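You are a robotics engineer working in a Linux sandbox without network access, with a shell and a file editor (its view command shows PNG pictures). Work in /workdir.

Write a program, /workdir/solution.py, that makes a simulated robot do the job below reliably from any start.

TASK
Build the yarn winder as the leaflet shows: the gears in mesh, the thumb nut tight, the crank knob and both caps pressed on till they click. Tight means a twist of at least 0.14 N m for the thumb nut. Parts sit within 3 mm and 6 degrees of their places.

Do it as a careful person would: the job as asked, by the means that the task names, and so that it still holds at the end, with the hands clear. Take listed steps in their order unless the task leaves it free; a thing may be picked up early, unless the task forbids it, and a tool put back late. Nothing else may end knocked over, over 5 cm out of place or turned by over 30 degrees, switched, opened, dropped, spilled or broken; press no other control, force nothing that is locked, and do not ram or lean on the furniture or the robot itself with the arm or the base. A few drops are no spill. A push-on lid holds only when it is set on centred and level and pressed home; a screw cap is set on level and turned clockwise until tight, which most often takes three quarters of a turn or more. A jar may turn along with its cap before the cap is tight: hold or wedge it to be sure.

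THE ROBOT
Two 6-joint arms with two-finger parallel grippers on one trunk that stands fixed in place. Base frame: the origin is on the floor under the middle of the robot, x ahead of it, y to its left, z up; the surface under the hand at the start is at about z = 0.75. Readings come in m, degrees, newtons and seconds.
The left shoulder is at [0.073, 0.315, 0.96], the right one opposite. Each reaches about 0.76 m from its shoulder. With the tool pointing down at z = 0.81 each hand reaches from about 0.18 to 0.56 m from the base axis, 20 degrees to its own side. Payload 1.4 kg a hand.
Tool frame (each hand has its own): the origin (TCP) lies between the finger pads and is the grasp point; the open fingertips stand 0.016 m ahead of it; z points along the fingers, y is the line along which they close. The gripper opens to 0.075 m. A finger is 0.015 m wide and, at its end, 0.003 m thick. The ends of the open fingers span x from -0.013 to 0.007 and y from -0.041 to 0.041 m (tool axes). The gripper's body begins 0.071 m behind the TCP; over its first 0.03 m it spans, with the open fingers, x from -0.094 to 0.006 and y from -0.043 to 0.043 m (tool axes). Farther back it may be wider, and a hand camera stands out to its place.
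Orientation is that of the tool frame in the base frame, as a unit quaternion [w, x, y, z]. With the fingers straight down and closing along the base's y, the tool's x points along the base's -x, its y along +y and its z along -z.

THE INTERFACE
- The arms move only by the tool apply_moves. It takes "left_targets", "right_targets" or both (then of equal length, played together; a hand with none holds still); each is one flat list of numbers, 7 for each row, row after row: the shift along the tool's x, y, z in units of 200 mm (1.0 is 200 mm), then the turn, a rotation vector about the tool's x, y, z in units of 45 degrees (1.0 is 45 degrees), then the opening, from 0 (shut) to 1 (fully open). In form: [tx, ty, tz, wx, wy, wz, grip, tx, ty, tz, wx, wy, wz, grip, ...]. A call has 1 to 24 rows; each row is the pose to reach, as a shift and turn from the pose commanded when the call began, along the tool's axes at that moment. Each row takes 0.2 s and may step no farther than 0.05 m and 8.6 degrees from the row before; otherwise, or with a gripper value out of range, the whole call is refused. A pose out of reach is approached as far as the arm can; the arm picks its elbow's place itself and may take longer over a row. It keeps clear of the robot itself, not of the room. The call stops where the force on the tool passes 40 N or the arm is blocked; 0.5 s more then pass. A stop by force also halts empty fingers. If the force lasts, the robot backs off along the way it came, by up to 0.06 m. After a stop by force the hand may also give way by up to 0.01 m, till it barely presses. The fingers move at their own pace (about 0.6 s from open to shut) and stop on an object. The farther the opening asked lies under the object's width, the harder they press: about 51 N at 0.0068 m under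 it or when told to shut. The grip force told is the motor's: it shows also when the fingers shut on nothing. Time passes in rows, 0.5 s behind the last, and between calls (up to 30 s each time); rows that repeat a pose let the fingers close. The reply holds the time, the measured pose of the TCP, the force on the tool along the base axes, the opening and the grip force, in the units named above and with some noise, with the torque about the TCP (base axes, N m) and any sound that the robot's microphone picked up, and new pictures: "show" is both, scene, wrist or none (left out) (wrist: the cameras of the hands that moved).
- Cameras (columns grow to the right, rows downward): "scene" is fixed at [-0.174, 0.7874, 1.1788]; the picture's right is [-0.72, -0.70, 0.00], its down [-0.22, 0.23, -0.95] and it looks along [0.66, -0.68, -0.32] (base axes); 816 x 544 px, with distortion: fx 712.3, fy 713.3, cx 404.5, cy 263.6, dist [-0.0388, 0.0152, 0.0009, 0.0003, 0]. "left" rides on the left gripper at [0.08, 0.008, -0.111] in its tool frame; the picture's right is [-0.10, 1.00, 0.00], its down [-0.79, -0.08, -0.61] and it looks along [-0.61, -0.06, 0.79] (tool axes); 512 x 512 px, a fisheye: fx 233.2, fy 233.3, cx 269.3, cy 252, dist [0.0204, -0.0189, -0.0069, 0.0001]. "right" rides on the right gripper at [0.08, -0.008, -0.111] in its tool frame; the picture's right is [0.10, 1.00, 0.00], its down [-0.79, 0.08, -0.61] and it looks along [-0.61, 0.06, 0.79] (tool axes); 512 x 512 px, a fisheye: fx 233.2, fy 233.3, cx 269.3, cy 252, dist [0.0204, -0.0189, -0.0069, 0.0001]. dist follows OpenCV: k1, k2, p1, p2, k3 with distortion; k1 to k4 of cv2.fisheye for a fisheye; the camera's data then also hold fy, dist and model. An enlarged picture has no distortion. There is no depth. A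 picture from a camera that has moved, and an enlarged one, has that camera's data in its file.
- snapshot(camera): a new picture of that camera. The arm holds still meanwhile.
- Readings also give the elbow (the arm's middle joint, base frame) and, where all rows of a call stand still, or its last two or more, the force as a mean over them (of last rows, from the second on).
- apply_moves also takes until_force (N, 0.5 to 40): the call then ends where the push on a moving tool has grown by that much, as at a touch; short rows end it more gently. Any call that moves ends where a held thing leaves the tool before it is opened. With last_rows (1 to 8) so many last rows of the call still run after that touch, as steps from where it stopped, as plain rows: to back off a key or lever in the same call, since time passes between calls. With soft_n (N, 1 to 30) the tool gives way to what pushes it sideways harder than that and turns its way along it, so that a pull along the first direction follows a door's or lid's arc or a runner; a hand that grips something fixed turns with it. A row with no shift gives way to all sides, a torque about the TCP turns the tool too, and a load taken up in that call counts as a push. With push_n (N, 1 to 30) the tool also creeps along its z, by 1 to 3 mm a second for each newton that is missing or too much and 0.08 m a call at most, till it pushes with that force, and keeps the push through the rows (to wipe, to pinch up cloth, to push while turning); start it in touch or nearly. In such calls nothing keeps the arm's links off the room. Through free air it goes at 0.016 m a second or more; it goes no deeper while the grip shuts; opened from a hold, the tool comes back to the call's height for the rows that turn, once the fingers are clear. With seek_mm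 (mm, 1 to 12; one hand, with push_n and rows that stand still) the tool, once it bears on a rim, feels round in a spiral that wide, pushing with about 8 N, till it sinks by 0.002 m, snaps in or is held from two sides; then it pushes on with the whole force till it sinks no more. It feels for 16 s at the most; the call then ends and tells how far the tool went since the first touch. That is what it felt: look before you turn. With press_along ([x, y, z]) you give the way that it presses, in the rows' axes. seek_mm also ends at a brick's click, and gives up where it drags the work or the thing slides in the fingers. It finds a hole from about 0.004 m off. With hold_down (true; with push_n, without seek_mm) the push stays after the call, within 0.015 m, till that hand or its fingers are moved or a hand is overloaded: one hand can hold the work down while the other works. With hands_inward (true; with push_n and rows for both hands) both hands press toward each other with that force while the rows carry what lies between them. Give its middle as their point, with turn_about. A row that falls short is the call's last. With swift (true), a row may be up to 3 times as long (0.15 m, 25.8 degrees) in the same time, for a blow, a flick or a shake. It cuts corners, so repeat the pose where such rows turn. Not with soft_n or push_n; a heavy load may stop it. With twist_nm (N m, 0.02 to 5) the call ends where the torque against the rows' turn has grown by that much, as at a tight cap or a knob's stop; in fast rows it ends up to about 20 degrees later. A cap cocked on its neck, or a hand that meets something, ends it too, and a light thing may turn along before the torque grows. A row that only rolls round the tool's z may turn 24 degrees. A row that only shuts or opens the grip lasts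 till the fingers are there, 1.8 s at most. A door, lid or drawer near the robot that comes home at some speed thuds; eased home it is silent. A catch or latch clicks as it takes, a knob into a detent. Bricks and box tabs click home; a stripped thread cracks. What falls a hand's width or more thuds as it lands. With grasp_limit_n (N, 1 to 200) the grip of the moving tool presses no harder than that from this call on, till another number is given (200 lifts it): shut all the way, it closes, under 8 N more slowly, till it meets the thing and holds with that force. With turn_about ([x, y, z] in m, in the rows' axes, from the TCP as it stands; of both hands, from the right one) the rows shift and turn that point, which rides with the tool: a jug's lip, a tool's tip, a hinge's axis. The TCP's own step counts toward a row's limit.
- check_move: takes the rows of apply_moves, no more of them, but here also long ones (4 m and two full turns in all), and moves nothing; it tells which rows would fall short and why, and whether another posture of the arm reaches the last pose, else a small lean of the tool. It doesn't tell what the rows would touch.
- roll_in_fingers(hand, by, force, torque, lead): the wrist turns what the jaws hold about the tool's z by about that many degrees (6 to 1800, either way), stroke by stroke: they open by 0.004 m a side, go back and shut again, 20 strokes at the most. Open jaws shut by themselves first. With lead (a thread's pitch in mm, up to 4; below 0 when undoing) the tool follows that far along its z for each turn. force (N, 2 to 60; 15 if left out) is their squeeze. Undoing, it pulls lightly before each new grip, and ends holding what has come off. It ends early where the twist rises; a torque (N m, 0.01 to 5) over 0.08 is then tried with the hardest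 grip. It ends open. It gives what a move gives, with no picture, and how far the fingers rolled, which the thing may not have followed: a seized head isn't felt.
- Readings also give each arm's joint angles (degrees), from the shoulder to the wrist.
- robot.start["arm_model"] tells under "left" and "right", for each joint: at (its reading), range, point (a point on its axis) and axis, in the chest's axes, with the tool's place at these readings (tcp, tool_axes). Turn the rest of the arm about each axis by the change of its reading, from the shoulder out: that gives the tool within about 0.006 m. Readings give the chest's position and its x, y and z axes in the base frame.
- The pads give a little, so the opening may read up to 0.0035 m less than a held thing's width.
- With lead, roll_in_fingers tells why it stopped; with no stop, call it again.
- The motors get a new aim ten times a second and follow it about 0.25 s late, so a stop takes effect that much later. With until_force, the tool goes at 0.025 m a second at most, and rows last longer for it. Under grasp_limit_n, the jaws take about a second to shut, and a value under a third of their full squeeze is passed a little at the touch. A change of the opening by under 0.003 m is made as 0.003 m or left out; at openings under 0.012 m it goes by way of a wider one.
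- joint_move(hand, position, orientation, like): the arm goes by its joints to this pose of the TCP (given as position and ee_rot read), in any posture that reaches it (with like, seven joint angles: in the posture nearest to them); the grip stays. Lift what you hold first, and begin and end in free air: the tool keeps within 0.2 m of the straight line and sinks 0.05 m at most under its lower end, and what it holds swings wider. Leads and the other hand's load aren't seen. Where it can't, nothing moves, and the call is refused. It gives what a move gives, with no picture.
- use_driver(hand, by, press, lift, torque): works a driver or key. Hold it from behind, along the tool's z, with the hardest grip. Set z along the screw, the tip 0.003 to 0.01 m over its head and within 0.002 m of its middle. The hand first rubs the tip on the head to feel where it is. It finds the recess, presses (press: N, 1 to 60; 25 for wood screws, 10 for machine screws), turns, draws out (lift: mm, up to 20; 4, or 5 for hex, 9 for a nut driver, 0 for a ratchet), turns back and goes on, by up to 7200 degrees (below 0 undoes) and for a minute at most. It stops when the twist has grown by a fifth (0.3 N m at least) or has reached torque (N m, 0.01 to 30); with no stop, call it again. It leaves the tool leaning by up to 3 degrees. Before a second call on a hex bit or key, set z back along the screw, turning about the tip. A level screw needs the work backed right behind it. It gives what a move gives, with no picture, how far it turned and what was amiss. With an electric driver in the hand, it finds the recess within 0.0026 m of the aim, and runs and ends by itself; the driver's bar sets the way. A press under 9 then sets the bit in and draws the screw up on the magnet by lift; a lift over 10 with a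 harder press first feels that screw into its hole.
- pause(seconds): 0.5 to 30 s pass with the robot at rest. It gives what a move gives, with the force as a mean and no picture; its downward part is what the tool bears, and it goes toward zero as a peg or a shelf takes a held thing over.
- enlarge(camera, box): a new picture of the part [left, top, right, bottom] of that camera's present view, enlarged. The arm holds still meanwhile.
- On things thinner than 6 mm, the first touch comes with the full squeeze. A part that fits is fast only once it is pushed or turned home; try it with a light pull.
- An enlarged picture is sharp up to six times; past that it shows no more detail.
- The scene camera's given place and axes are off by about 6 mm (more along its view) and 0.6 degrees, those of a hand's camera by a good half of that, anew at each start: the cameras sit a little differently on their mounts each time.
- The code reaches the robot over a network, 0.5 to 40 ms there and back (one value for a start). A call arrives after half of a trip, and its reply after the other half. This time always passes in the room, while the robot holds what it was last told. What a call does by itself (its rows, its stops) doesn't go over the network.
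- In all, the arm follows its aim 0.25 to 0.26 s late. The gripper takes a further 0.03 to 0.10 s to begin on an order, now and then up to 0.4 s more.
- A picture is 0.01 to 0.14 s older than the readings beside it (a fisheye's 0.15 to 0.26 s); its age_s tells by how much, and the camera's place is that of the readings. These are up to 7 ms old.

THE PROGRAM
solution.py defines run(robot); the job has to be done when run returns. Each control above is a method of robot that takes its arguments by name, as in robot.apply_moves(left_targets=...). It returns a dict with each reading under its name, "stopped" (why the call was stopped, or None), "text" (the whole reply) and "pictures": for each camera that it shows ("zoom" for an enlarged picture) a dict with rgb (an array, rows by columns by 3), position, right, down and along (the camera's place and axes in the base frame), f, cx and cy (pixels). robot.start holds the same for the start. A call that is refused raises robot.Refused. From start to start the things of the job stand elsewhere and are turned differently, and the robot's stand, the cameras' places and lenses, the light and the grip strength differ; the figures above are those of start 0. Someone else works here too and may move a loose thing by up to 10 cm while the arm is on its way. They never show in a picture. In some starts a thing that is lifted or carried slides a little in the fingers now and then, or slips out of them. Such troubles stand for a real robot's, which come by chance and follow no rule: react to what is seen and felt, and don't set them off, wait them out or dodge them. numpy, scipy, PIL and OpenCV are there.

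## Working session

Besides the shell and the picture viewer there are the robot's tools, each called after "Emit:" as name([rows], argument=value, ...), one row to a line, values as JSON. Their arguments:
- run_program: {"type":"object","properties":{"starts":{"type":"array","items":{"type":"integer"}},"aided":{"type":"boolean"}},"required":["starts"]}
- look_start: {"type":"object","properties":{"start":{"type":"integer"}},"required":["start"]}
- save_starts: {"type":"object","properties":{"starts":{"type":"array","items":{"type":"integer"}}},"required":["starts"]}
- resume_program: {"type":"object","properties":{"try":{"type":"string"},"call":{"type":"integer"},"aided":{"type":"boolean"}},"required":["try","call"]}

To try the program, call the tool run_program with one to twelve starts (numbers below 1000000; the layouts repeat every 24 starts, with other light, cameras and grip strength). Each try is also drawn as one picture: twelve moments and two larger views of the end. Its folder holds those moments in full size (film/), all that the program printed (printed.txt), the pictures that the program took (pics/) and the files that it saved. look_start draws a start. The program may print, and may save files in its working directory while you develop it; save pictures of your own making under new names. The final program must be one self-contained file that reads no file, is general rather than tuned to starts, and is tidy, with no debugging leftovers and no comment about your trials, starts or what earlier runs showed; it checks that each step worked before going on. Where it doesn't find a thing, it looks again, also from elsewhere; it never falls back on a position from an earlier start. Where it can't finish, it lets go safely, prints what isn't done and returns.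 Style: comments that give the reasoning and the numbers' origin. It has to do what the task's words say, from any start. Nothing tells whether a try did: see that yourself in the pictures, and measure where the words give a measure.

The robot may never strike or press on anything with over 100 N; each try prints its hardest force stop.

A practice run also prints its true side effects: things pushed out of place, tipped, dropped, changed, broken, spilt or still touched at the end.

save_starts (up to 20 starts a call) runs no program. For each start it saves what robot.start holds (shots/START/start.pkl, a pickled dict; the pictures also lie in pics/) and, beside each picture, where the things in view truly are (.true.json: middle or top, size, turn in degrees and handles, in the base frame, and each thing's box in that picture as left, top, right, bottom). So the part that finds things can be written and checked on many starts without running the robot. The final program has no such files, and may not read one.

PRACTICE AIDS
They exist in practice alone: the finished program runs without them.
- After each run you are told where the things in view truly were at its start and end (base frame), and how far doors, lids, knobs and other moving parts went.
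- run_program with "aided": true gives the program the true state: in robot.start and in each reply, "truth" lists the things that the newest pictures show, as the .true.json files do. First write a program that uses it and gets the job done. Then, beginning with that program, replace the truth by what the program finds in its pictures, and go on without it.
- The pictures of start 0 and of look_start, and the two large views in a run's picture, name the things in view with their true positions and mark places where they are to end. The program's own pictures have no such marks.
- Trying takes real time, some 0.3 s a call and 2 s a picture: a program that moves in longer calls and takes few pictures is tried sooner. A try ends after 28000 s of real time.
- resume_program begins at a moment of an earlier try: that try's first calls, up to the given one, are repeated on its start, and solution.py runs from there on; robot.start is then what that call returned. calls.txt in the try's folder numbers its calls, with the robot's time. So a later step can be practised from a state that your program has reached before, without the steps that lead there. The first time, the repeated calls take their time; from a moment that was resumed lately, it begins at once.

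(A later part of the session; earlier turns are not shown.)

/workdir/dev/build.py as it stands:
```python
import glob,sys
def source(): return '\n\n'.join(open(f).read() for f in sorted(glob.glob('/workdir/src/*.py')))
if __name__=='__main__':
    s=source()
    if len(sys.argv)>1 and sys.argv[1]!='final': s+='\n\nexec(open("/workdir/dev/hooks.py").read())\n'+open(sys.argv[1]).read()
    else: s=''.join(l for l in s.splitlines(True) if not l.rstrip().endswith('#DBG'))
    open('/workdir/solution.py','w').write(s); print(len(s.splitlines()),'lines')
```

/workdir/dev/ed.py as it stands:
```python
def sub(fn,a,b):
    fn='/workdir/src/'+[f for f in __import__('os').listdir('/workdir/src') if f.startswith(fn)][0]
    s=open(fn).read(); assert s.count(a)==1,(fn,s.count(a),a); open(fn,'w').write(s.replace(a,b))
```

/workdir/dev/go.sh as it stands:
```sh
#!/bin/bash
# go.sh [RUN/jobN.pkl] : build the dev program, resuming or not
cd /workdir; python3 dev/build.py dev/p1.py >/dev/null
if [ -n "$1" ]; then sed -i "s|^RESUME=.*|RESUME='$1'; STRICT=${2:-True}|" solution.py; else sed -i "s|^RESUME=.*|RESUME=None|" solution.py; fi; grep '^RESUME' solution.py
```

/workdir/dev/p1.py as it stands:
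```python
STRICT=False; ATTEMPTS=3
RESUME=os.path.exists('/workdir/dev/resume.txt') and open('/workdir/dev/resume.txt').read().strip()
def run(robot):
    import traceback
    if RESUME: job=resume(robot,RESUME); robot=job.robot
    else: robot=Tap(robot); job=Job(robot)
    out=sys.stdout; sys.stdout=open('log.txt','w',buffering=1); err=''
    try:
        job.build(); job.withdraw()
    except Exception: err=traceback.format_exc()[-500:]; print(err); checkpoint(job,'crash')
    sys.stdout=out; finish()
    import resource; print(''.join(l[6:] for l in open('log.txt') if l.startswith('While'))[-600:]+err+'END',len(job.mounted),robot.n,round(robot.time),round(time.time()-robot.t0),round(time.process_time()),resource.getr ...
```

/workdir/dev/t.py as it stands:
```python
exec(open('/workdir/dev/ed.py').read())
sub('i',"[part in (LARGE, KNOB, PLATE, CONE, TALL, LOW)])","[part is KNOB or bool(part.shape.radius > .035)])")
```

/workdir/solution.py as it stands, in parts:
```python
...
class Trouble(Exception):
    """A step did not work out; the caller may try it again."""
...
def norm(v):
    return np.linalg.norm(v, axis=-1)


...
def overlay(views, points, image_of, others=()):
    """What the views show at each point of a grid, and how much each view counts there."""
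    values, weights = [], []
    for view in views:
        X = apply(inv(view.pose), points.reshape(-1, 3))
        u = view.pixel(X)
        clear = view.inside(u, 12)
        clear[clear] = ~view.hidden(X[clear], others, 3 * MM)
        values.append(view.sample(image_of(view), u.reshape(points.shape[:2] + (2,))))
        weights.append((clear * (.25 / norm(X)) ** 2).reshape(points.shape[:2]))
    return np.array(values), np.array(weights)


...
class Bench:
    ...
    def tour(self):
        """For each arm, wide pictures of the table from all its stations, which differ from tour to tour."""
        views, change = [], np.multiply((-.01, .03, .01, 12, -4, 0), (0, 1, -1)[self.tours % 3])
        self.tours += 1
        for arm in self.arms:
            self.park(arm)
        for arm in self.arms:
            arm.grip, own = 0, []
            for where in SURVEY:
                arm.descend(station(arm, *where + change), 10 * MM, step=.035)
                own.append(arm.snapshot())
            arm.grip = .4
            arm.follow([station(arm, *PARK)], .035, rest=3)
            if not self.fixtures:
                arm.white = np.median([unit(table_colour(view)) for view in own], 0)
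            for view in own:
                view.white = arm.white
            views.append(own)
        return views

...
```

```bash
cd /workdir; cat src/b_kin.py src/c1_shape.py src/c2_view.py; cat dev/hooks.py
```

```text
# ---------------------------------------------------------------- the arm's joints

class Chain:
    """An arm as its motors read it.

    Angles count from the pose with the upper arm upright and the tool level and ahead. There the
    joints turn about the base's z, y, y, y, z and x, which allows a closed solution.
    """
    AXES = np.array([EZ, EY, EY, EY, EZ, EX])
    LEVEL = np.array([0, 0, 90, 0, 90, 0])
    TOOL = np.array([[0., 0, 1], [0, 1, 0], [-1, 0, 0]])

    def __init__(self, start, name):
        model = start['arm_model'][name]
        at, limits, points, axes = (np.array(model[k], float)[[0, 1, 3, 4, 5, 6]]
                                    for k in ('at', 'range', 'point', 'axis'))
        T, origins, signs = pose(p=start['chest position']), [], []
        for i in range(6):
            origins.append(apply(T, points[i]))
            signs.append(np.sign(T[:3, :3] @ axes[i] @ self.AXES[i]))
            R = about(unit(axes[i]), (self.LEVEL[i] - at[i]) * DEG)
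            T = T @ pose(R, points[i] - R @ points[i])
        origins[4] = origins[5] = np.r_[origins[4][:2], origins[5][2]]  # the wrist axes meet
        self.foot = origins[0]
        self.links = np.diff(origins + [apply(T, model['tcp'])], axis=0) * [1, 0, 1]
        self.limits = np.sort((limits - self.LEVEL[:, None]) * np.array(signs)[:, None]) * DEG

    def frames(self, angles):
        """The tool's pose, and each joint's place and axis."""
        R, p, places, axes = np.eye(3), self.foot + 0 * angles[..., :1], [], []
        for i in range(6):
            R = R @ about(self.AXES[i], angles[..., i])
            places.append(p)
            axes.append(R @ self.AXES[i])
            p = p + R @ self.links[i]
        return pose(R @ self.TOOL, p), np.stack(places, -2), np.stack(axes, -2)

    def tool(self, angles):
        return self.frames(angles)[0]

    def solve(self, T, bend=None):
        """The angles for a pose. With bend, the hand is drawn in level until the elbow is bent that much."""
        R = T[..., :3, :3] @ self.TOOL.T
        wrist = T[..., :3, 3] - R @ self.links[5] - self.foot
        swing = np.arctan2(wrist[..., 1], wrist[..., 0])
        M = about(EZ, -swing) @ R
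        pitch = np.arctan2(-M[..., 2, 0], M[..., 0, 0])
        # In the arm's upright plane, as complex numbers.
        first, upper, fore, hand = self.links[:4, 0] + 1j * self.links[:4, 2]
        span = norm(wrist[..., :2]) + 1j * wrist[..., 2] - first - hand * np.exp(-1j * pitch)
        if bend:
            longest = abs(abs(upper) + abs(fore) * np.exp(1j * bend))
            span = np.minimum(span.real, np.sqrt((longest ** 2 - span.imag ** 2).clip(0))) + 1j * span.imag
        cos = (abs(span) ** 2 - abs(upper) ** 2 - abs(fore) ** 2) / abs(2 * upper * fore)
        elbow = np.arccos(np.clip(cos, -1, 1)) - np.angle(upper / fore)
        shoulder = np.angle((upper + fore * np.exp(-1j * elbow)) / span)
        return np.stack([swing, shoulder, elbow, wrap(pitch - shoulder - elbow),
                         np.arcsin(np.clip(M[..., 1, 0], -1, 1)),
                         np.arctan2(-M[..., 1, 2], M[..., 1, 1])], -1)

    def room(self, angles):
        """How much closer the camera may come to the arm's own foot and upper arm. The robot
        refuses to bring its middle within about 85 mm of their axes."""
        T, places, _ = self.frames(angles)
        camera = apply(T, [.078, 0, -.111])
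        shoulder, upper = camera - places[..., 1, :], unit(places[..., 2, :] - places[..., 1, :])
        along = np.sum(shoulder * upper, -1, keepdims=True).clip(0)
        foot = camera - self.foot
        foot[..., 2] = (foot[..., 2] - .04).clip(0)
        return np.minimum(norm(shoulder - along * upper), norm(foot)) - .095

    def slack(self, angles):
        """Angle left to the nearest limit. A nearly straight elbow and a wrist bent fully
        sideways count as limits too: there small moves of the tool need large ones of the joints."""
        upper, fore = self.links[1:3, 0] + 1j * self.links[1:3, 2]
        ends = np.minimum(angles - self.limits[:, 0], self.limits[:, 1] - angles).min(-1)
        bend = angles[..., 2] + np.angle(upper / fore)
        return np.min([ends, (bend - 14 * DEG) / 2, 78 * DEG - abs(angles[..., 4]), self.room(angles) / .12], 0)

    def nearest(self, T, margin, bend):
        """The angles for a pose, or for one close to it that keeps the margin from each limit."""
        return np.clip(self.solve(T, bend), self.limits[:, 0] + margin, self.limits[:, 1] - margin)

    def weight_torques(self, angles):
        """Torque of the links' weight on each joint. The masses (kg) are rough guesses: the
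        calibration scales each torque anyway."""
        T, P, A = self.frames(angles)
        lumps = [(1.0, (P[..., 1, :] + P[..., 2, :]) / 2, 2), (1.0, (P[..., 2, :] + P[..., 3, :]) / 2, 3),
                 (0.4, P[..., 4, :], 4), (0.9, apply(T, [-.04, 0, -.125]), 6)]
        return sum((np.cross(place[..., None, :] - P, -9.8 * mass * EZ) * A).sum(-1) * (np.arange(6) < n)
                   for mass, place, n in lumps)


class Calibration:
    """How the true arm differs from its readings: an offset and a give under load at each joint,
    a shift and tilt of the arm's foot, and one of the camera on its mount."""
    SPREAD = np.r_[[3 * DEG] * 6, 1e-6, [.5 * DEG] * 4, 1e-6,
                   [20 * MM] * 3, [.7 * DEG] * 3, [3 * MM] * 3, [.4 * DEG] * 3]

    def __init__(self, chain, mount):
        self.chain, self.x = chain, np.zeros(len(self.SPREAD))
        self.mount = mount  # the camera in the tool's frame, as told
        self.eye = mount    # the same as measured on the fingers

    def errors(self, angles, x):
        foot = pose(p=self.chain.foot)
        return (x[..., :6] + x[..., 6:12] * self.chain.weight_torques(angles),
                foot @ twist(x[..., 12:18]) @ inv(foot), self.mount @ twist(x[..., 18:]))

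    def camera(self, angles, x=None):
        give, foot, mount = self.errors(angles, self.x if x is None else x)
        return foot @ self.chain.tool(angles + give) @ mount

    def tool(self, angles):
        return self.camera(angles) @ inv(self.eye)

    def joints(self, angles):
        """The true place and axis of each joint."""
        give, foot, _ = self.errors(angles, self.x)
        _, places, axes = self.chain.frames(angles + give)
        return apply(foot, places), axes @ foot[:3, :3].T

    def solve(self, T):
        """The readings at which the tool truly is at T, and their slack."""
        _, foot, mount = self.errors(np.zeros(6), self.x)
        true = self.chain.solve(inv(foot) @ T @ self.eye @ inv(mount))
        angles = true - self.errors(true, self.x)[0]
        angles = true - self.errors(angles, self.x)[0]
        return angles, np.minimum(self.chain.slack(angles), self.chain.slack(true))
# ---------------------------------------------------------------- solid models
# Models are written in millimetres and kept in metres.

def circle(r, z, n=48, at=(0, 0), phase=0):
    a = phase * DEG + np.arange(n) * 2 * np.pi / n
    return np.c_[at[0] + r * np.cos(a), at[1] + r * np.sin(a), np.full(n, float(z))]


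def rectangle(a, b, z, at=(0, 0), corner=0):
    arc = np.linspace(0, 1, 7 if corner else 1)
    return np.array([(at[0] + sx * (a / 2 - corner) + corner * np.cos(t),
                      at[1] + sy * (b / 2 - corner) + corner * np.sin(t), z)
                     for k, (sx, sy) in enumerate([(1, 1), (-1, 1), (-1, -1), (1, -1)])
                     for t in (k + arc) * np.pi / 2])


class Shape:
    """A solid made of convex pieces, with sample points along every edge that a camera may see."""

    def __init__(self, step=None):
        self.step, self.rows, self.pieces, self.corners = step, [], [], []

    def edge(self, a, b, n1, n2, crease, tag):
        count = max(1, round(norm(b - a) / self.step))
        for s in (np.arange(count) + .5) / count:
            self.rows.append(np.r_[(a + (b - a) * s) * MM, unit(b - a), n1, n2, crease, tag])

    def loft(self, rings, tag=0, creases=True):
        """Add the solid between rings of points that run anticlockwise and follow one another upward."""
        n = len(rings[0])
        up = unit(np.cross(rings[0][1] - rings[0][0], rings[0][2] - rings[0][1]))
        normals = [np.tile(-up, (n, 1))]
        for a, b in zip(rings, rings[1:]):
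            sides = unit(np.cross(np.roll(a, -1, 0) - b, np.roll(b, -1, 0) - a))
            normals.append(sides)
            faces = np.r_[sides[::max(1, n // 16)], [up, -up]]
            self.corners.append(np.r_[a, b] * MM)
            self.pieces.append(np.c_[faces, (self.corners[-1] @ faces.T).max(0)])
        normals.append(np.tile(up, (n, 1)))
        for j, i in itertools.product(range(len(rings) if self.step else 0), range(n)):
            here, above, beside = normals[j][i], normals[j + 1][i], normals[j][i - 1]
            self.edge(rings[j][i], rings[j][(i + 1) % n], here, above, creases and here @ above < .6, tag)
            if j:
                self.edge(rings[j - 1][i], rings[j][i], here, beside, creases and here @ beside < .6, tag)
        return self

    def lathe(self, profile, n=48, at=(0, 0), phase=0, **options):
        return self.loft([circle(r, z, n, at, phase) for r, z in profile], **options)

    def box(self, a, b, low, high, at=(0, 0), corner=0, **options):
        return self.loft([rectangle(a, b, z, at, corner) for z in (low, high)], **options)

    def hole(self, ring, facing=EZ, tag=0):
        """Add the rim of a hole in a face."""
        for a, b in zip(ring, np.roll(ring, -1, 0)):
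            self.edge(a, b, facing, facing, True, tag)
        return self

    def done(self):
        rows = np.array(self.rows).reshape(-1, 14)
        self.points, self.along, self.n1, self.n2 = np.split(rows[:, :12], 4, axis=1)
        self.crease, self.tag = rows[:, 12] > 0, rows[:, 13].astype(int)
        self.planes = np.vstack(self.pieces).astype(np.float32)
        self.first = np.cumsum([0] + [len(p) for p in self.pieces[:-1]])
        self.hull = np.vstack(self.corners)
        self.low, self.high = self.hull.min(0), self.hull.max(0)
        self.middle = (self.low + self.high) / 2
        self.radius = norm(self.hull - self.middle).max()
        del self.rows
        return self

    def distance(self, X):
        """Distance of points from the solid, below zero inside; near corners it comes out short."""
        beyond = X.astype(np.float32) @ self.planes[:, :3].T - self.planes[:, 3]
        return np.maximum.reduceat(beyond, self.first, axis=1).min(1)

    def crossed(self, X, eye, grow=-.15 * MM):
        """Whether the line of sight meets the solid before each point, and whether behind it."""
        closing = (eye - X).astype(np.float32) @ self.planes[:, :3].T
        room = self.planes[:, 3] + np.float32(grow) - X.astype(np.float32) @ self.planes[:, :3].T
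        t = room / np.where(closing == 0, np.float32(1e-9), closing)
        enter = np.maximum.reduceat(np.where(closing < 0, t, -9), self.first, axis=1)
        leave = np.minimum.reduceat(np.where(closing >= 0, t, 9), self.first, axis=1)
        through = enter < leave
        return (through & (leave > 0) & (enter < 1)).any(1), (through & (enter < 0)).any(1)

    def seen(self, eye):
        """The edge samples that show from eye, and which of them are on the outline."""
        front1, front2 = (((eye - self.points) * n).sum(1) > 0 for n in (self.n1, self.n2))
        rim = front1 != front2
        index = np.flatnonzero(rim | (front1 & self.crease))
        hidden, backed = self.crossed(self.points[index], eye)
        return index[~hidden], (rim[index] & ~backed)[~hidden]
# ---------------------------------------------------------------- pictures

class View:
    """A picture with its lens and the camera's pose."""

    def __init__(self, picture):
        self.rgb = picture['rgb']
        self.size = np.array(self.rgb.shape[1::-1])
        self.f = np.array([picture['f'], picture.get('fy', picture['f'])])
        self.centre = np.array([picture['cx'], picture['cy']]) - .5  # pixel middles are whole numbers
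        self.fisheye = picture['dist'] if picture.get('model') == 'fisheye' else None
        axes = np.array([picture['right'], picture['down'], picture['along']]).T
        self.pose = rigid(pose(axes, picture['position']))
        self.own = []  # (shape, pose in the camera) of what rides with the camera
        self.prepare()

    def prepare(self):
        r, g, b = np.moveaxis(cv2.GaussianBlur(self.rgb.astype(np.float32), (0, 0), .7), 2, 0)
        self.colour = np.dstack([(r + g + b) / 3, 2 * (r - g), 2 * (b - g)])
        self.fields = {}

    def bent(self, angle):
        k, a2 = self.fisheye, angle ** 2
        return 1 + a2 * (k[0] + a2 * (k[1] + a2 * (k[2] + a2 * k[3])))

    def pixel(self, X):
        """Pixels of points given in the camera's frame."""
        if self.fisheye is None:
            return X[..., :2] / np.maximum(X[..., 2:], 1e-4) * self.f + self.centre
        angle = np.minimum(np.arctan2(norm(X[..., :2]), X[..., 2]), 1.25)
        return unit(X[..., :2]) * (angle * self.bent(angle))[..., None] * self.f + self.centre

    def inside(self, u, margin=2):
        ok = ((u > margin) & (u < self.size - 1 - margin)).all(-1)
        # The fisheye's picture is a disc; it darkens from about 245 pixels out.
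        return ok if self.fisheye is None else ok & (norm(u - self.centre) < 245 - margin)

    def sample(self, image, u):
        grid = u.reshape(len(u), -1, 2).astype(np.float32)
        values = cv2.remap(image, grid, None, cv2.INTER_LINEAR, borderMode=cv2.BORDER_REPLICATE)
        return values.reshape(u.shape[:-1] + image.shape[2:])

    def hidden(self, X, others, grow=.6 * MM):
        """Which points (camera frame) lie behind the own hand or other things (shape, true pose)."""
        hidden = np.zeros(len(X), bool)
        rays, to_camera = unit(X), inv(self.pose)
        for shape, T in self.own + [(shape, to_camera @ T) for shape, T in others]:
            middle = apply(T, shape.middle)
            near = ~hidden & (norm(np.cross(rays, middle)) < shape.radius + grow)
            if near.any():
                back = inv(T)
                hidden[near] = shape.crossed(apply(back, X[near]), back[:3, 3], grow)[0]
        return hidden

    def profiles(self, image, u, normal, steps):
        """The image along each normal, averaged over three pixels sideways."""
        line = u[:, None] + steps[:, None] * normal[:, None]
        side = (normal[:, ::-1] * [1, -1])[:, None]
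        return sum(self.sample(image, line + k * side) for k in (-1, 0, 1)) / 3

    def find_edges(self, u, normal, reach, grey=1.):
        """Offset (pixels) and contrast of the likeliest colour edge along each normal."""
        step = max(.5, reach / 12)
        steps = np.arange(-round(reach / step) - 2, round(reach / step) + 3) * step
        colour = self.profiles(self.colour, u, normal, steps)
        colour *= np.float32([grey, 1, 1]) / (colour[..., 0].mean(1) + 12)[:, None, None]
        slope = norm(colour[:, 2:] - colour[:, :-2])
        before, here, after = slope[:, :-2], slope[:, 1:-1], slope[:, 2:]
        score = ((here >= after) & (here > before)) * np.sqrt(here) * np.exp(-.8 * (steps[2:-2] / reach) ** 2)
        best = np.arange(len(u)), score.argmax(1)
        a, b, c = before[best], here[best], after[best]
        offset = steps[2:-2][best[1]] + step * np.clip(.5 * (a - c) / np.minimum(a - 2 * b + c, -1e-9), -1, 1)
        return offset, b * (score[best] > 0)

    def find_outline(self, u, normal, reach, field):
        """The same for an outline: where the thing's own colour (field) falls off going outward.
        Shading and shadows make stronger edges nearby that would mislead a plain search."""
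        step = max(.5, reach / 12)
        steps = np.arange(-round(reach / step) - 2, round(reach / step) + 3) * step
        like = self.profiles(field, u, normal, steps)
        fall = (like[:, :-4] - like[:, 4:]).clip(0)
        best = np.arange(len(u)), (fall * np.exp(-.5 * (steps[2:-2] / reach) ** 2)).argmax(1)
        offset = steps[2:-2][best[1]]
        finer, contrast = self.find_edges(u + offset[:, None] * normal, normal, max(1., step), grey=.3)
        return offset + finer * (contrast > 0), fall[best]


class Edges:
    """The edges of a model that show in a picture: their pixels u and outward normals."""

    def __init__(self, view, shape, T, others=()):
        local = inv(view.pose) @ T
        index, outline = shape.seen(inv(local)[:3, 3])
        X = apply(local, shape.points[index])
        u = view.pixel(X)
        lens = np.stack([view.pixel(X + 1e-5 * axis) - u for axis in np.eye(3)], -1) / 1e-5
        along = turned_by(lens, shape.along[index] @ local[:3, :3].T)
        keep = view.inside(u) & (X[:, 2] > .01) & (norm(along) > .2 * view.f[0] / norm(X))
        keep[keep] = ~view.hidden(X[keep], others)
        self.index, self.outline, X, self.u, lens, along = (a[keep] for a in (index, outline, X, u, lens, along))
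        self.view, self.shape, self.own = view, shape, self.outline & (shape.tag[self.index] == 0)
        self.normal = unit(along)[:, ::-1] * [1, -1]
        outward = turned_by(lens, (shape.n1 + shape.n2)[self.index] @ local[:3, :3].T)
        self.normal[(self.normal * outward).sum(1) < 0] *= -1
        # Pixels along the normal for a small twist of the camera, and for one of the thing.
        push = np.einsum('ni,nij->nj', self.normal, lens)
        self.by_camera = -np.c_[push, np.cross(X, push)]
        push = push @ local[:3, :3]
        self.by_thing = np.c_[push, np.cross(shape.points[self.index], push)]
        self.scale = norm(push)  # pixels per metre

    def rate(self, poses, colour, gap, most):
        """How well these edges suit the picture at each of many poses, and how many were tried. The
        picture is probed gap metres to both sides: the colours should differ, the inner be the thing's."""
        view = self.view
        pick = np.flatnonzero(self.outline | (np.arange(len(self.u)) % 2 == 0))
        pick = pick[np.linspace(0, len(pick) - 1, min(most, len(pick))).astype(int)]
        u = view.pixel(apply((inv(view.pose) @ poses).astype(np.float32), np.float32(self.shape.points[self.index[pick]])))
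        step = self.normal[pick] * np.maximum(1, gap * self.scale[pick, None])
        (inner, like), (outer, unlike) = ((view.sample(view.colour, v), view.sample(likeness(view, colour), v)) for v in (u - step, u + step))
        contrast = ramp(norm(inner - outer) / (inner[..., 0] + outer[..., 0] + 24), .01, .07)
        return (np.where(self.own[pick], like - unlike + .3 * like, 0) + .6 * contrast).sum(1), len(pick)


class Match(Edges):
    """A model's edges, each matched with an edge of the picture within reach (m)."""

    def __init__(self, view, shape, T, reach, others=(), field=None):
        super().__init__(view, shape, T, others)
        self.offset = self.contrast = self.weight = self.expected = np.zeros(len(self.u))
        self.spread = 1.
        if len(self.u):
            self.search(view, reach, field)

    def search(self, view, reach, field):
        pixels, own = float(np.clip(reach * np.median(self.scale), 2, 60)), self.own
        self.offset, self.contrast = view.find_edges(self.u, self.normal, pixels)
        if field is not None and own.any():
            offset, fall = view.find_outline(self.u[own], self.normal[own], pixels, field)
            # Against a ground of the same colour only the plain edge is left.
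            plain = (fall < .12) & (reach < 2.6 * MM)
            self.offset[own] = np.where(plain, self.offset[own], offset)
            self.contrast[own] = np.where(plain, self.contrast[own], fall * .3)
        # Inner edges only count once the outline has brought the model close.
        usable = self.outline.copy() if reach > 2.6 * MM else ~self.crowded()
        self.expected = usable * np.where(self.outline, 1, .5)
        self.spread = max(.3, pixels / 5)
        self.weight = (self.expected * (self.contrast > .015) * np.minimum(self.contrast / .1, 1)
                       / (1 + (self.offset / self.spread) ** 2) ** 2)

    def crowded(self):
        """Edges with a parallel one under 3.5 pixels away: in the picture the two blur into one."""
        u, normal = self.u.astype(np.float32), self.normal.astype(np.float32)
        side = normal[:, ::-1] * np.float32([1, -1])
        across = abs(normal @ u.T - (normal * u).sum(1)[:, None])
        along = abs(side @ u.T - (side * u).sum(1)[:, None])
        near = along < (3 + .6 * self.shape.step * MM * self.scale)[:, None]
        return (near & (across > .7) & (across < 3.5) & (across > along / 2) & (abs(normal @ normal.T) > .8)).any(1)

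    def equations(self, J):
        """Normal equations of the robust least squares step. Neighbouring samples share their
        errors, so one sample counts as if it were good to four times the search's spread."""
        weight = self.weight / (4 * self.spread) ** 2
        return J.T @ (J * weight[:, None]), J.T @ (weight * self.offset)


class Model:
    """Shapes that move as one. Each member is (shape, its pose in the model, colour, what hides it
    within the model)."""

    def __init__(self, shape, colour, blinds=(), members=()):
        self.members, self.middle = [(shape, pose(), colour, blinds), *members], shape.middle

    def shown(self, T, views, others):
        """Each member in each view: view, shape, its pose in the model, colour, what may hide it."""
        return [(view, shape, local, colour, [*others, *((bulk, T @ S) for bulk, S in blinds)])
                for view in views for shape, local, colour, blinds in self.members]

    def narrow_down(self, T, views, spread, others=(), frame=None):
        """Try many poses around T, then ever closer around the best of them. spread tells how far T
        may be off: three shifts and three turns, in the given frame or about the model's middle.
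        Returns the best pose and its rating, about 1.5 if it suits well."""
        frame = T @ pose(p=self.middle) if frame is None else frame
        edges = [(Edges(view, shape, T @ local, blinds), local, colour)
                 for view, shape, local, colour, blinds in self.shown(T, views, others)]
        edges = [entry for entry in edges if len(entry[0].u) > 8]
        if not edges:
            return T, 0.
        random, best = np.random.default_rng(0), np.zeros((12, 6))
        for scale in (1.1, .5, .25, .12):
            draws = np.r_[best, np.repeat(best, 40, 0) + scale * random.standard_normal((480, 6))]
            poses = frame @ twist(draws * spread) @ inv(frame) @ T
            gap = np.clip(.6 * scale * max(spread[:3]), .3 * MM, 4 * MM)
            totals, tried = zip(*(found.rate(poses @ local, colour, gap, max(50, 200 // len(edges)))
                                  for found, local, colour in edges))
            rating = sum(totals) / (sum(tried) + 10)
            order = np.argsort(.008 * (draws ** 2).sum(1) - rating)[:12]
            best = draws[order]
        return rigid(poses[order[0]]), rating[order[0]]

    def refine(self, T, views, spread, others=(), frame=None, prior=None):
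        """Pull a pose that is nearly right onto the edges in the views, by least squares."""
        prior = T if prior is None else prior
        frame = prior @ pose(p=self.middle) if frame is None else frame
        link, stiffness = inv(prior) @ frame, spread ** -2
        for reach in np.array([1.5, 1.5, 1, 1, .7]) * MM:
            H, b = np.diag(stiffness), -stiffness * untwist(inv(frame) @ T @ link)
            for view, shape, local, colour, blinds in self.shown(T, views, others):
                match = Match(view, shape, T @ local, reach, blinds, likeness(view, colour))
                dH, db = match.equations(match.by_thing @ adjoint(inv(local) @ link))
                H, b = H + dH, b + db
            T = rigid(T @ link @ twist(np.linalg.solve(H, b)) @ inv(link))
        return T

    def agreement(self, T, views, others=()):
        """The share of the visible edges that lie on an edge in the pictures."""
        found, expected = 0, 3
        for view, shape, local, _, blinds in self.shown(T, views, others):
            match = Match(view, shape, T @ local, 1 * MM, blinds)
            close = np.exp(-.5 * (match.offset / np.maximum(.7, .25 * MM * match.scale)) ** 2)
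            found += (match.expected * close * ramp(match.contrast, .012, .04)).sum()
            expected += match.expected.sum()
        return found / expected

    def fit(self, T, views, spread, others=(), frame=None):
        """The pose near T that suits the views best, and its agreement with them. Wood grain offers
        edges everywhere, so they only count where the colours are right too."""
        close, rating = self.narrow_down(T, views, spread, others, frame)
        T = self.refine(close, views, spread, others, frame, T)
        return T, self.agreement(T, views, others) * float(ramp(rating, .25, .6))


def within(shift, turn):
    """A spread from millimetres and degrees, each one number or three."""
    return np.r_[np.ones(3) * shift * MM, np.ones(3) * turn * DEG]
import sys,pickle,time,os,glob; sys.path.insert(0,'/workdir/dev')
np.set_printoptions(precision=2,suppress=True,linewidth=200)
class Tap:
    "counts calls, keeps the newest truth"
    def __init__(s,robot): s.r=robot; s.start=robot.start; s.Refused=robot.Refused; s.n=0; s.truth={}; s.keep(robot.start); s.t0=time.time(); s.time=0
    def keep(s,r):
        s.time=r.get('time',getattr(s,'time',0))
        t=r.get('truth') or []
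        if isinstance(t,dict): t=[x for v in t.values() for x in (v['things'] if isinstance(v,dict) else v if isinstance(v,list) else [])]
        for x in t: s.truth[x['name']]=x
    def __getattr__(s,k):
        f=getattr(s.r,k)
        def g(**kw):
            r=f(**kw); s.n+=1; s.keep(r); return r
        return g
def gauge(job,d):
    "true frame -> my frame"
    A=np.array([f.pose[:2,3] for f in job.fixtures[:3]]); B=np.array([d[k]['centre'][:2] for k in('yarn winder base','gear board','cone board')])
    a=(A-A.mean(0))@[1,1j]; b=(B-B.mean(0))@[1,1j]
    return inv(pose(p=np.r_[B.mean(0),0])@spin(np.angle((b*a.conj()).sum()))@pose(p=-np.r_[A.mean(0),0]))
class Pk(pickle.Pickler):
    def persistent_id(s,o):
        if isinstance(o,Tap): return 'robot'
        if isinstance(o,Part): return o.name
        if isinstance(o,Shape):
            for k,v in globals().items():
                if v is o and k.isupper(): return k
            for p in PARTS:
                if p.shape is o: return p.name+':shape'
                if p.bulk is o: return p.name+':bulk'
    def reducer_override(s,o):
        if isinstance(o,View): return (_view,({k:v for k,v in o.__dict__.items() if k not in('fields','colour')},))
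        if type(o).__name__ in('Job','Bench','Arm','Fixture','Calibration','Chain','Shape') : return (_make,(type(o).__name__,),o.__dict__)
        if o is _view or o is _make: return (_glob,(o.__name__,))
        return NotImplemented
def _view(d):
    v=View.__new__(View); v.__dict__.update(d); v.prepare(); return v
def _make(k): return globals()[k].__new__(globals()[k])
import devglob; devglob.G=globals(); _glob=devglob.glob_
def save(o,fn): Pk(open(fn,'wb')).dump(o)
def load(fn,robot=None):
    u=pickle.Unpickler(open(fn,'rb'))
    def pl(k):
        if k=='robot': return robot
        if k in globals(): return globals()[k]
        n,_,a=k.partition(':'); p=[p for p in PARTS if p.name==n][0]; return getattr(p,a) if a else p
    u.persistent_load=pl; return u.load()
def mm(T): return np.r_[T[:3,3]*1e3,rotvec(T[:3,:3])/DEG]
def checkpoint(job,tag=''): save(job,f'job{job.robot.n}.pkl'); print('[checkpoint',job.robot.n,tag,round(job.robot.time),'s]')
def resume(robot,fn):
    robot=Tap(robot); job=load('/workdir/runs/'+fn,robot); robot.n=int(fn.split('job')[1][:-4]); return job

PICS=[]
def say(*a): print(*[round(float(x),2) if isinstance(x,(float,np.floating)) else x for x in a])
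def said(arm): return ' | '.join(l for l in arm.reply['text'].split('\n') if not l.startswith(('left_','right_','chest','time','stops so far')) and 'joints allow' not in l)
def draw(view,items,scale=2,gamma=.7,others=(),im=None,col=None):
    if im is None: im=cv2.resize((255*(view.rgb/255.)**gamma).astype(np.uint8),None,fx=scale,fy=scale,interpolation=cv2.INTER_CUBIC)
    for sh,T in items:
        m=Edges(view,sh,T,others)
        for p,o in zip(m.u,m.outline): cv2.circle(im,tuple(int(x) for x in np.round((p+.5)*scale-.5)),1,col or ((0,255,0) if o else (0,255,255)),-1)
    return im
def shot(view,shape,T):
    im=draw(view,[(shape,T)],1)[::-1,::-1]; PICS.append(cv2.resize(im,(400,400),interpolation=cv2.INTER_AREA))
def finish(cols=4,size=400,last=8):
    from mont import mont
    if PICS:
        mont(PICS[-last:],cols=cols,size=size); os.makedirs('ov',exist_ok=True)
        for k,p in enumerate(PICS): cv2.imwrite(f'ov/{k:03}.jpg',p[...,::-1])
def judge(job,part,T):
    d=getattr(job.robot,'truth',{})
    if T is None or part.name not in d or 'gear board' not in d or 'cone board' not in d: return ''
    t=d[part.name]; c=apply(gauge(job,d),t['centre']); return f"err {norm(apply(T,part.shape.middle)-c+[0,0,.001])*1e3:.1f} tilt {np.arccos(T[2,2])/DEG:.0f}/{t['tilt']}"

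def watch(arm,chunk):
    d=arm.cal.chain.solve(arm.read)-arm.cal.chain.solve(chunk[-1]); t=said(arm); a=arm.cal.chain.solve(chunk)
    open('calls.log','a').write(f"{arm.robot.n} {arm.name} rows {len(chunk)} lag {d/DEG} at {arm.angles/DEG} xyz {arm.read[:3,3]*1e3} slack {arm.cal.chain.slack(a).min()/DEG:.0f} {t}\n")
    if t and 'snap' not in t: print('  !',arm.robot.n,arm.name,t)
_resume=resume
def resume(robot,fn):
    job=_resume(robot,fn); job.__dict__.setdefault('fastened',job.__dict__.pop('clicked',set())); return job
```

```bash
cd /workdir; export OMP_NUM_THREADS=1; cat > /tmp/e.py <<'EOF'
exec(open('/workdir/dev/ed.py').read())
sub('f1',"weights.append((clear * (.25 / norm(X)) ** 2).reshape(points.shape[:2]))","weights.append(np.float32(clear * (.25 / norm(X)) ** 2).reshape(points.shape[:2]))")
sub('i',"""        views, change = [], np.multiply""","""        if any(arm.part for arm in self.arms):
            raise Trouble('a hand is not free')
        views, change = [], np.multiply""")
EOF
python3 /tmp/e.py; python3 dev/build.py final; python3 -c "
import ast;ast.parse(open('solution.py').read())"; grep -n "say(\|shot(\|STRICT\|checkpoint\|watch(" solution.py; cp solution.py bak/final_a.py; dev/go.sh; rm -f dev/resume.txt; free -m; nproc; df -h /workdir | tail -1
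```

```text
2109 lines
1311:    def snapshot(self):
1312:        self.wide = self.view(self.robot.snapshot(camera=self.name)['pictures'][self.name])
1557:                own.append(arm.snapshot())
RESUME=None
               total        used        free      shared  buff/cache   available
Mem:            3984         359        2981          13         884        3625
Swap:              0           0           0
1
/dev/vda        252G  8.0G   74G  10% /
```

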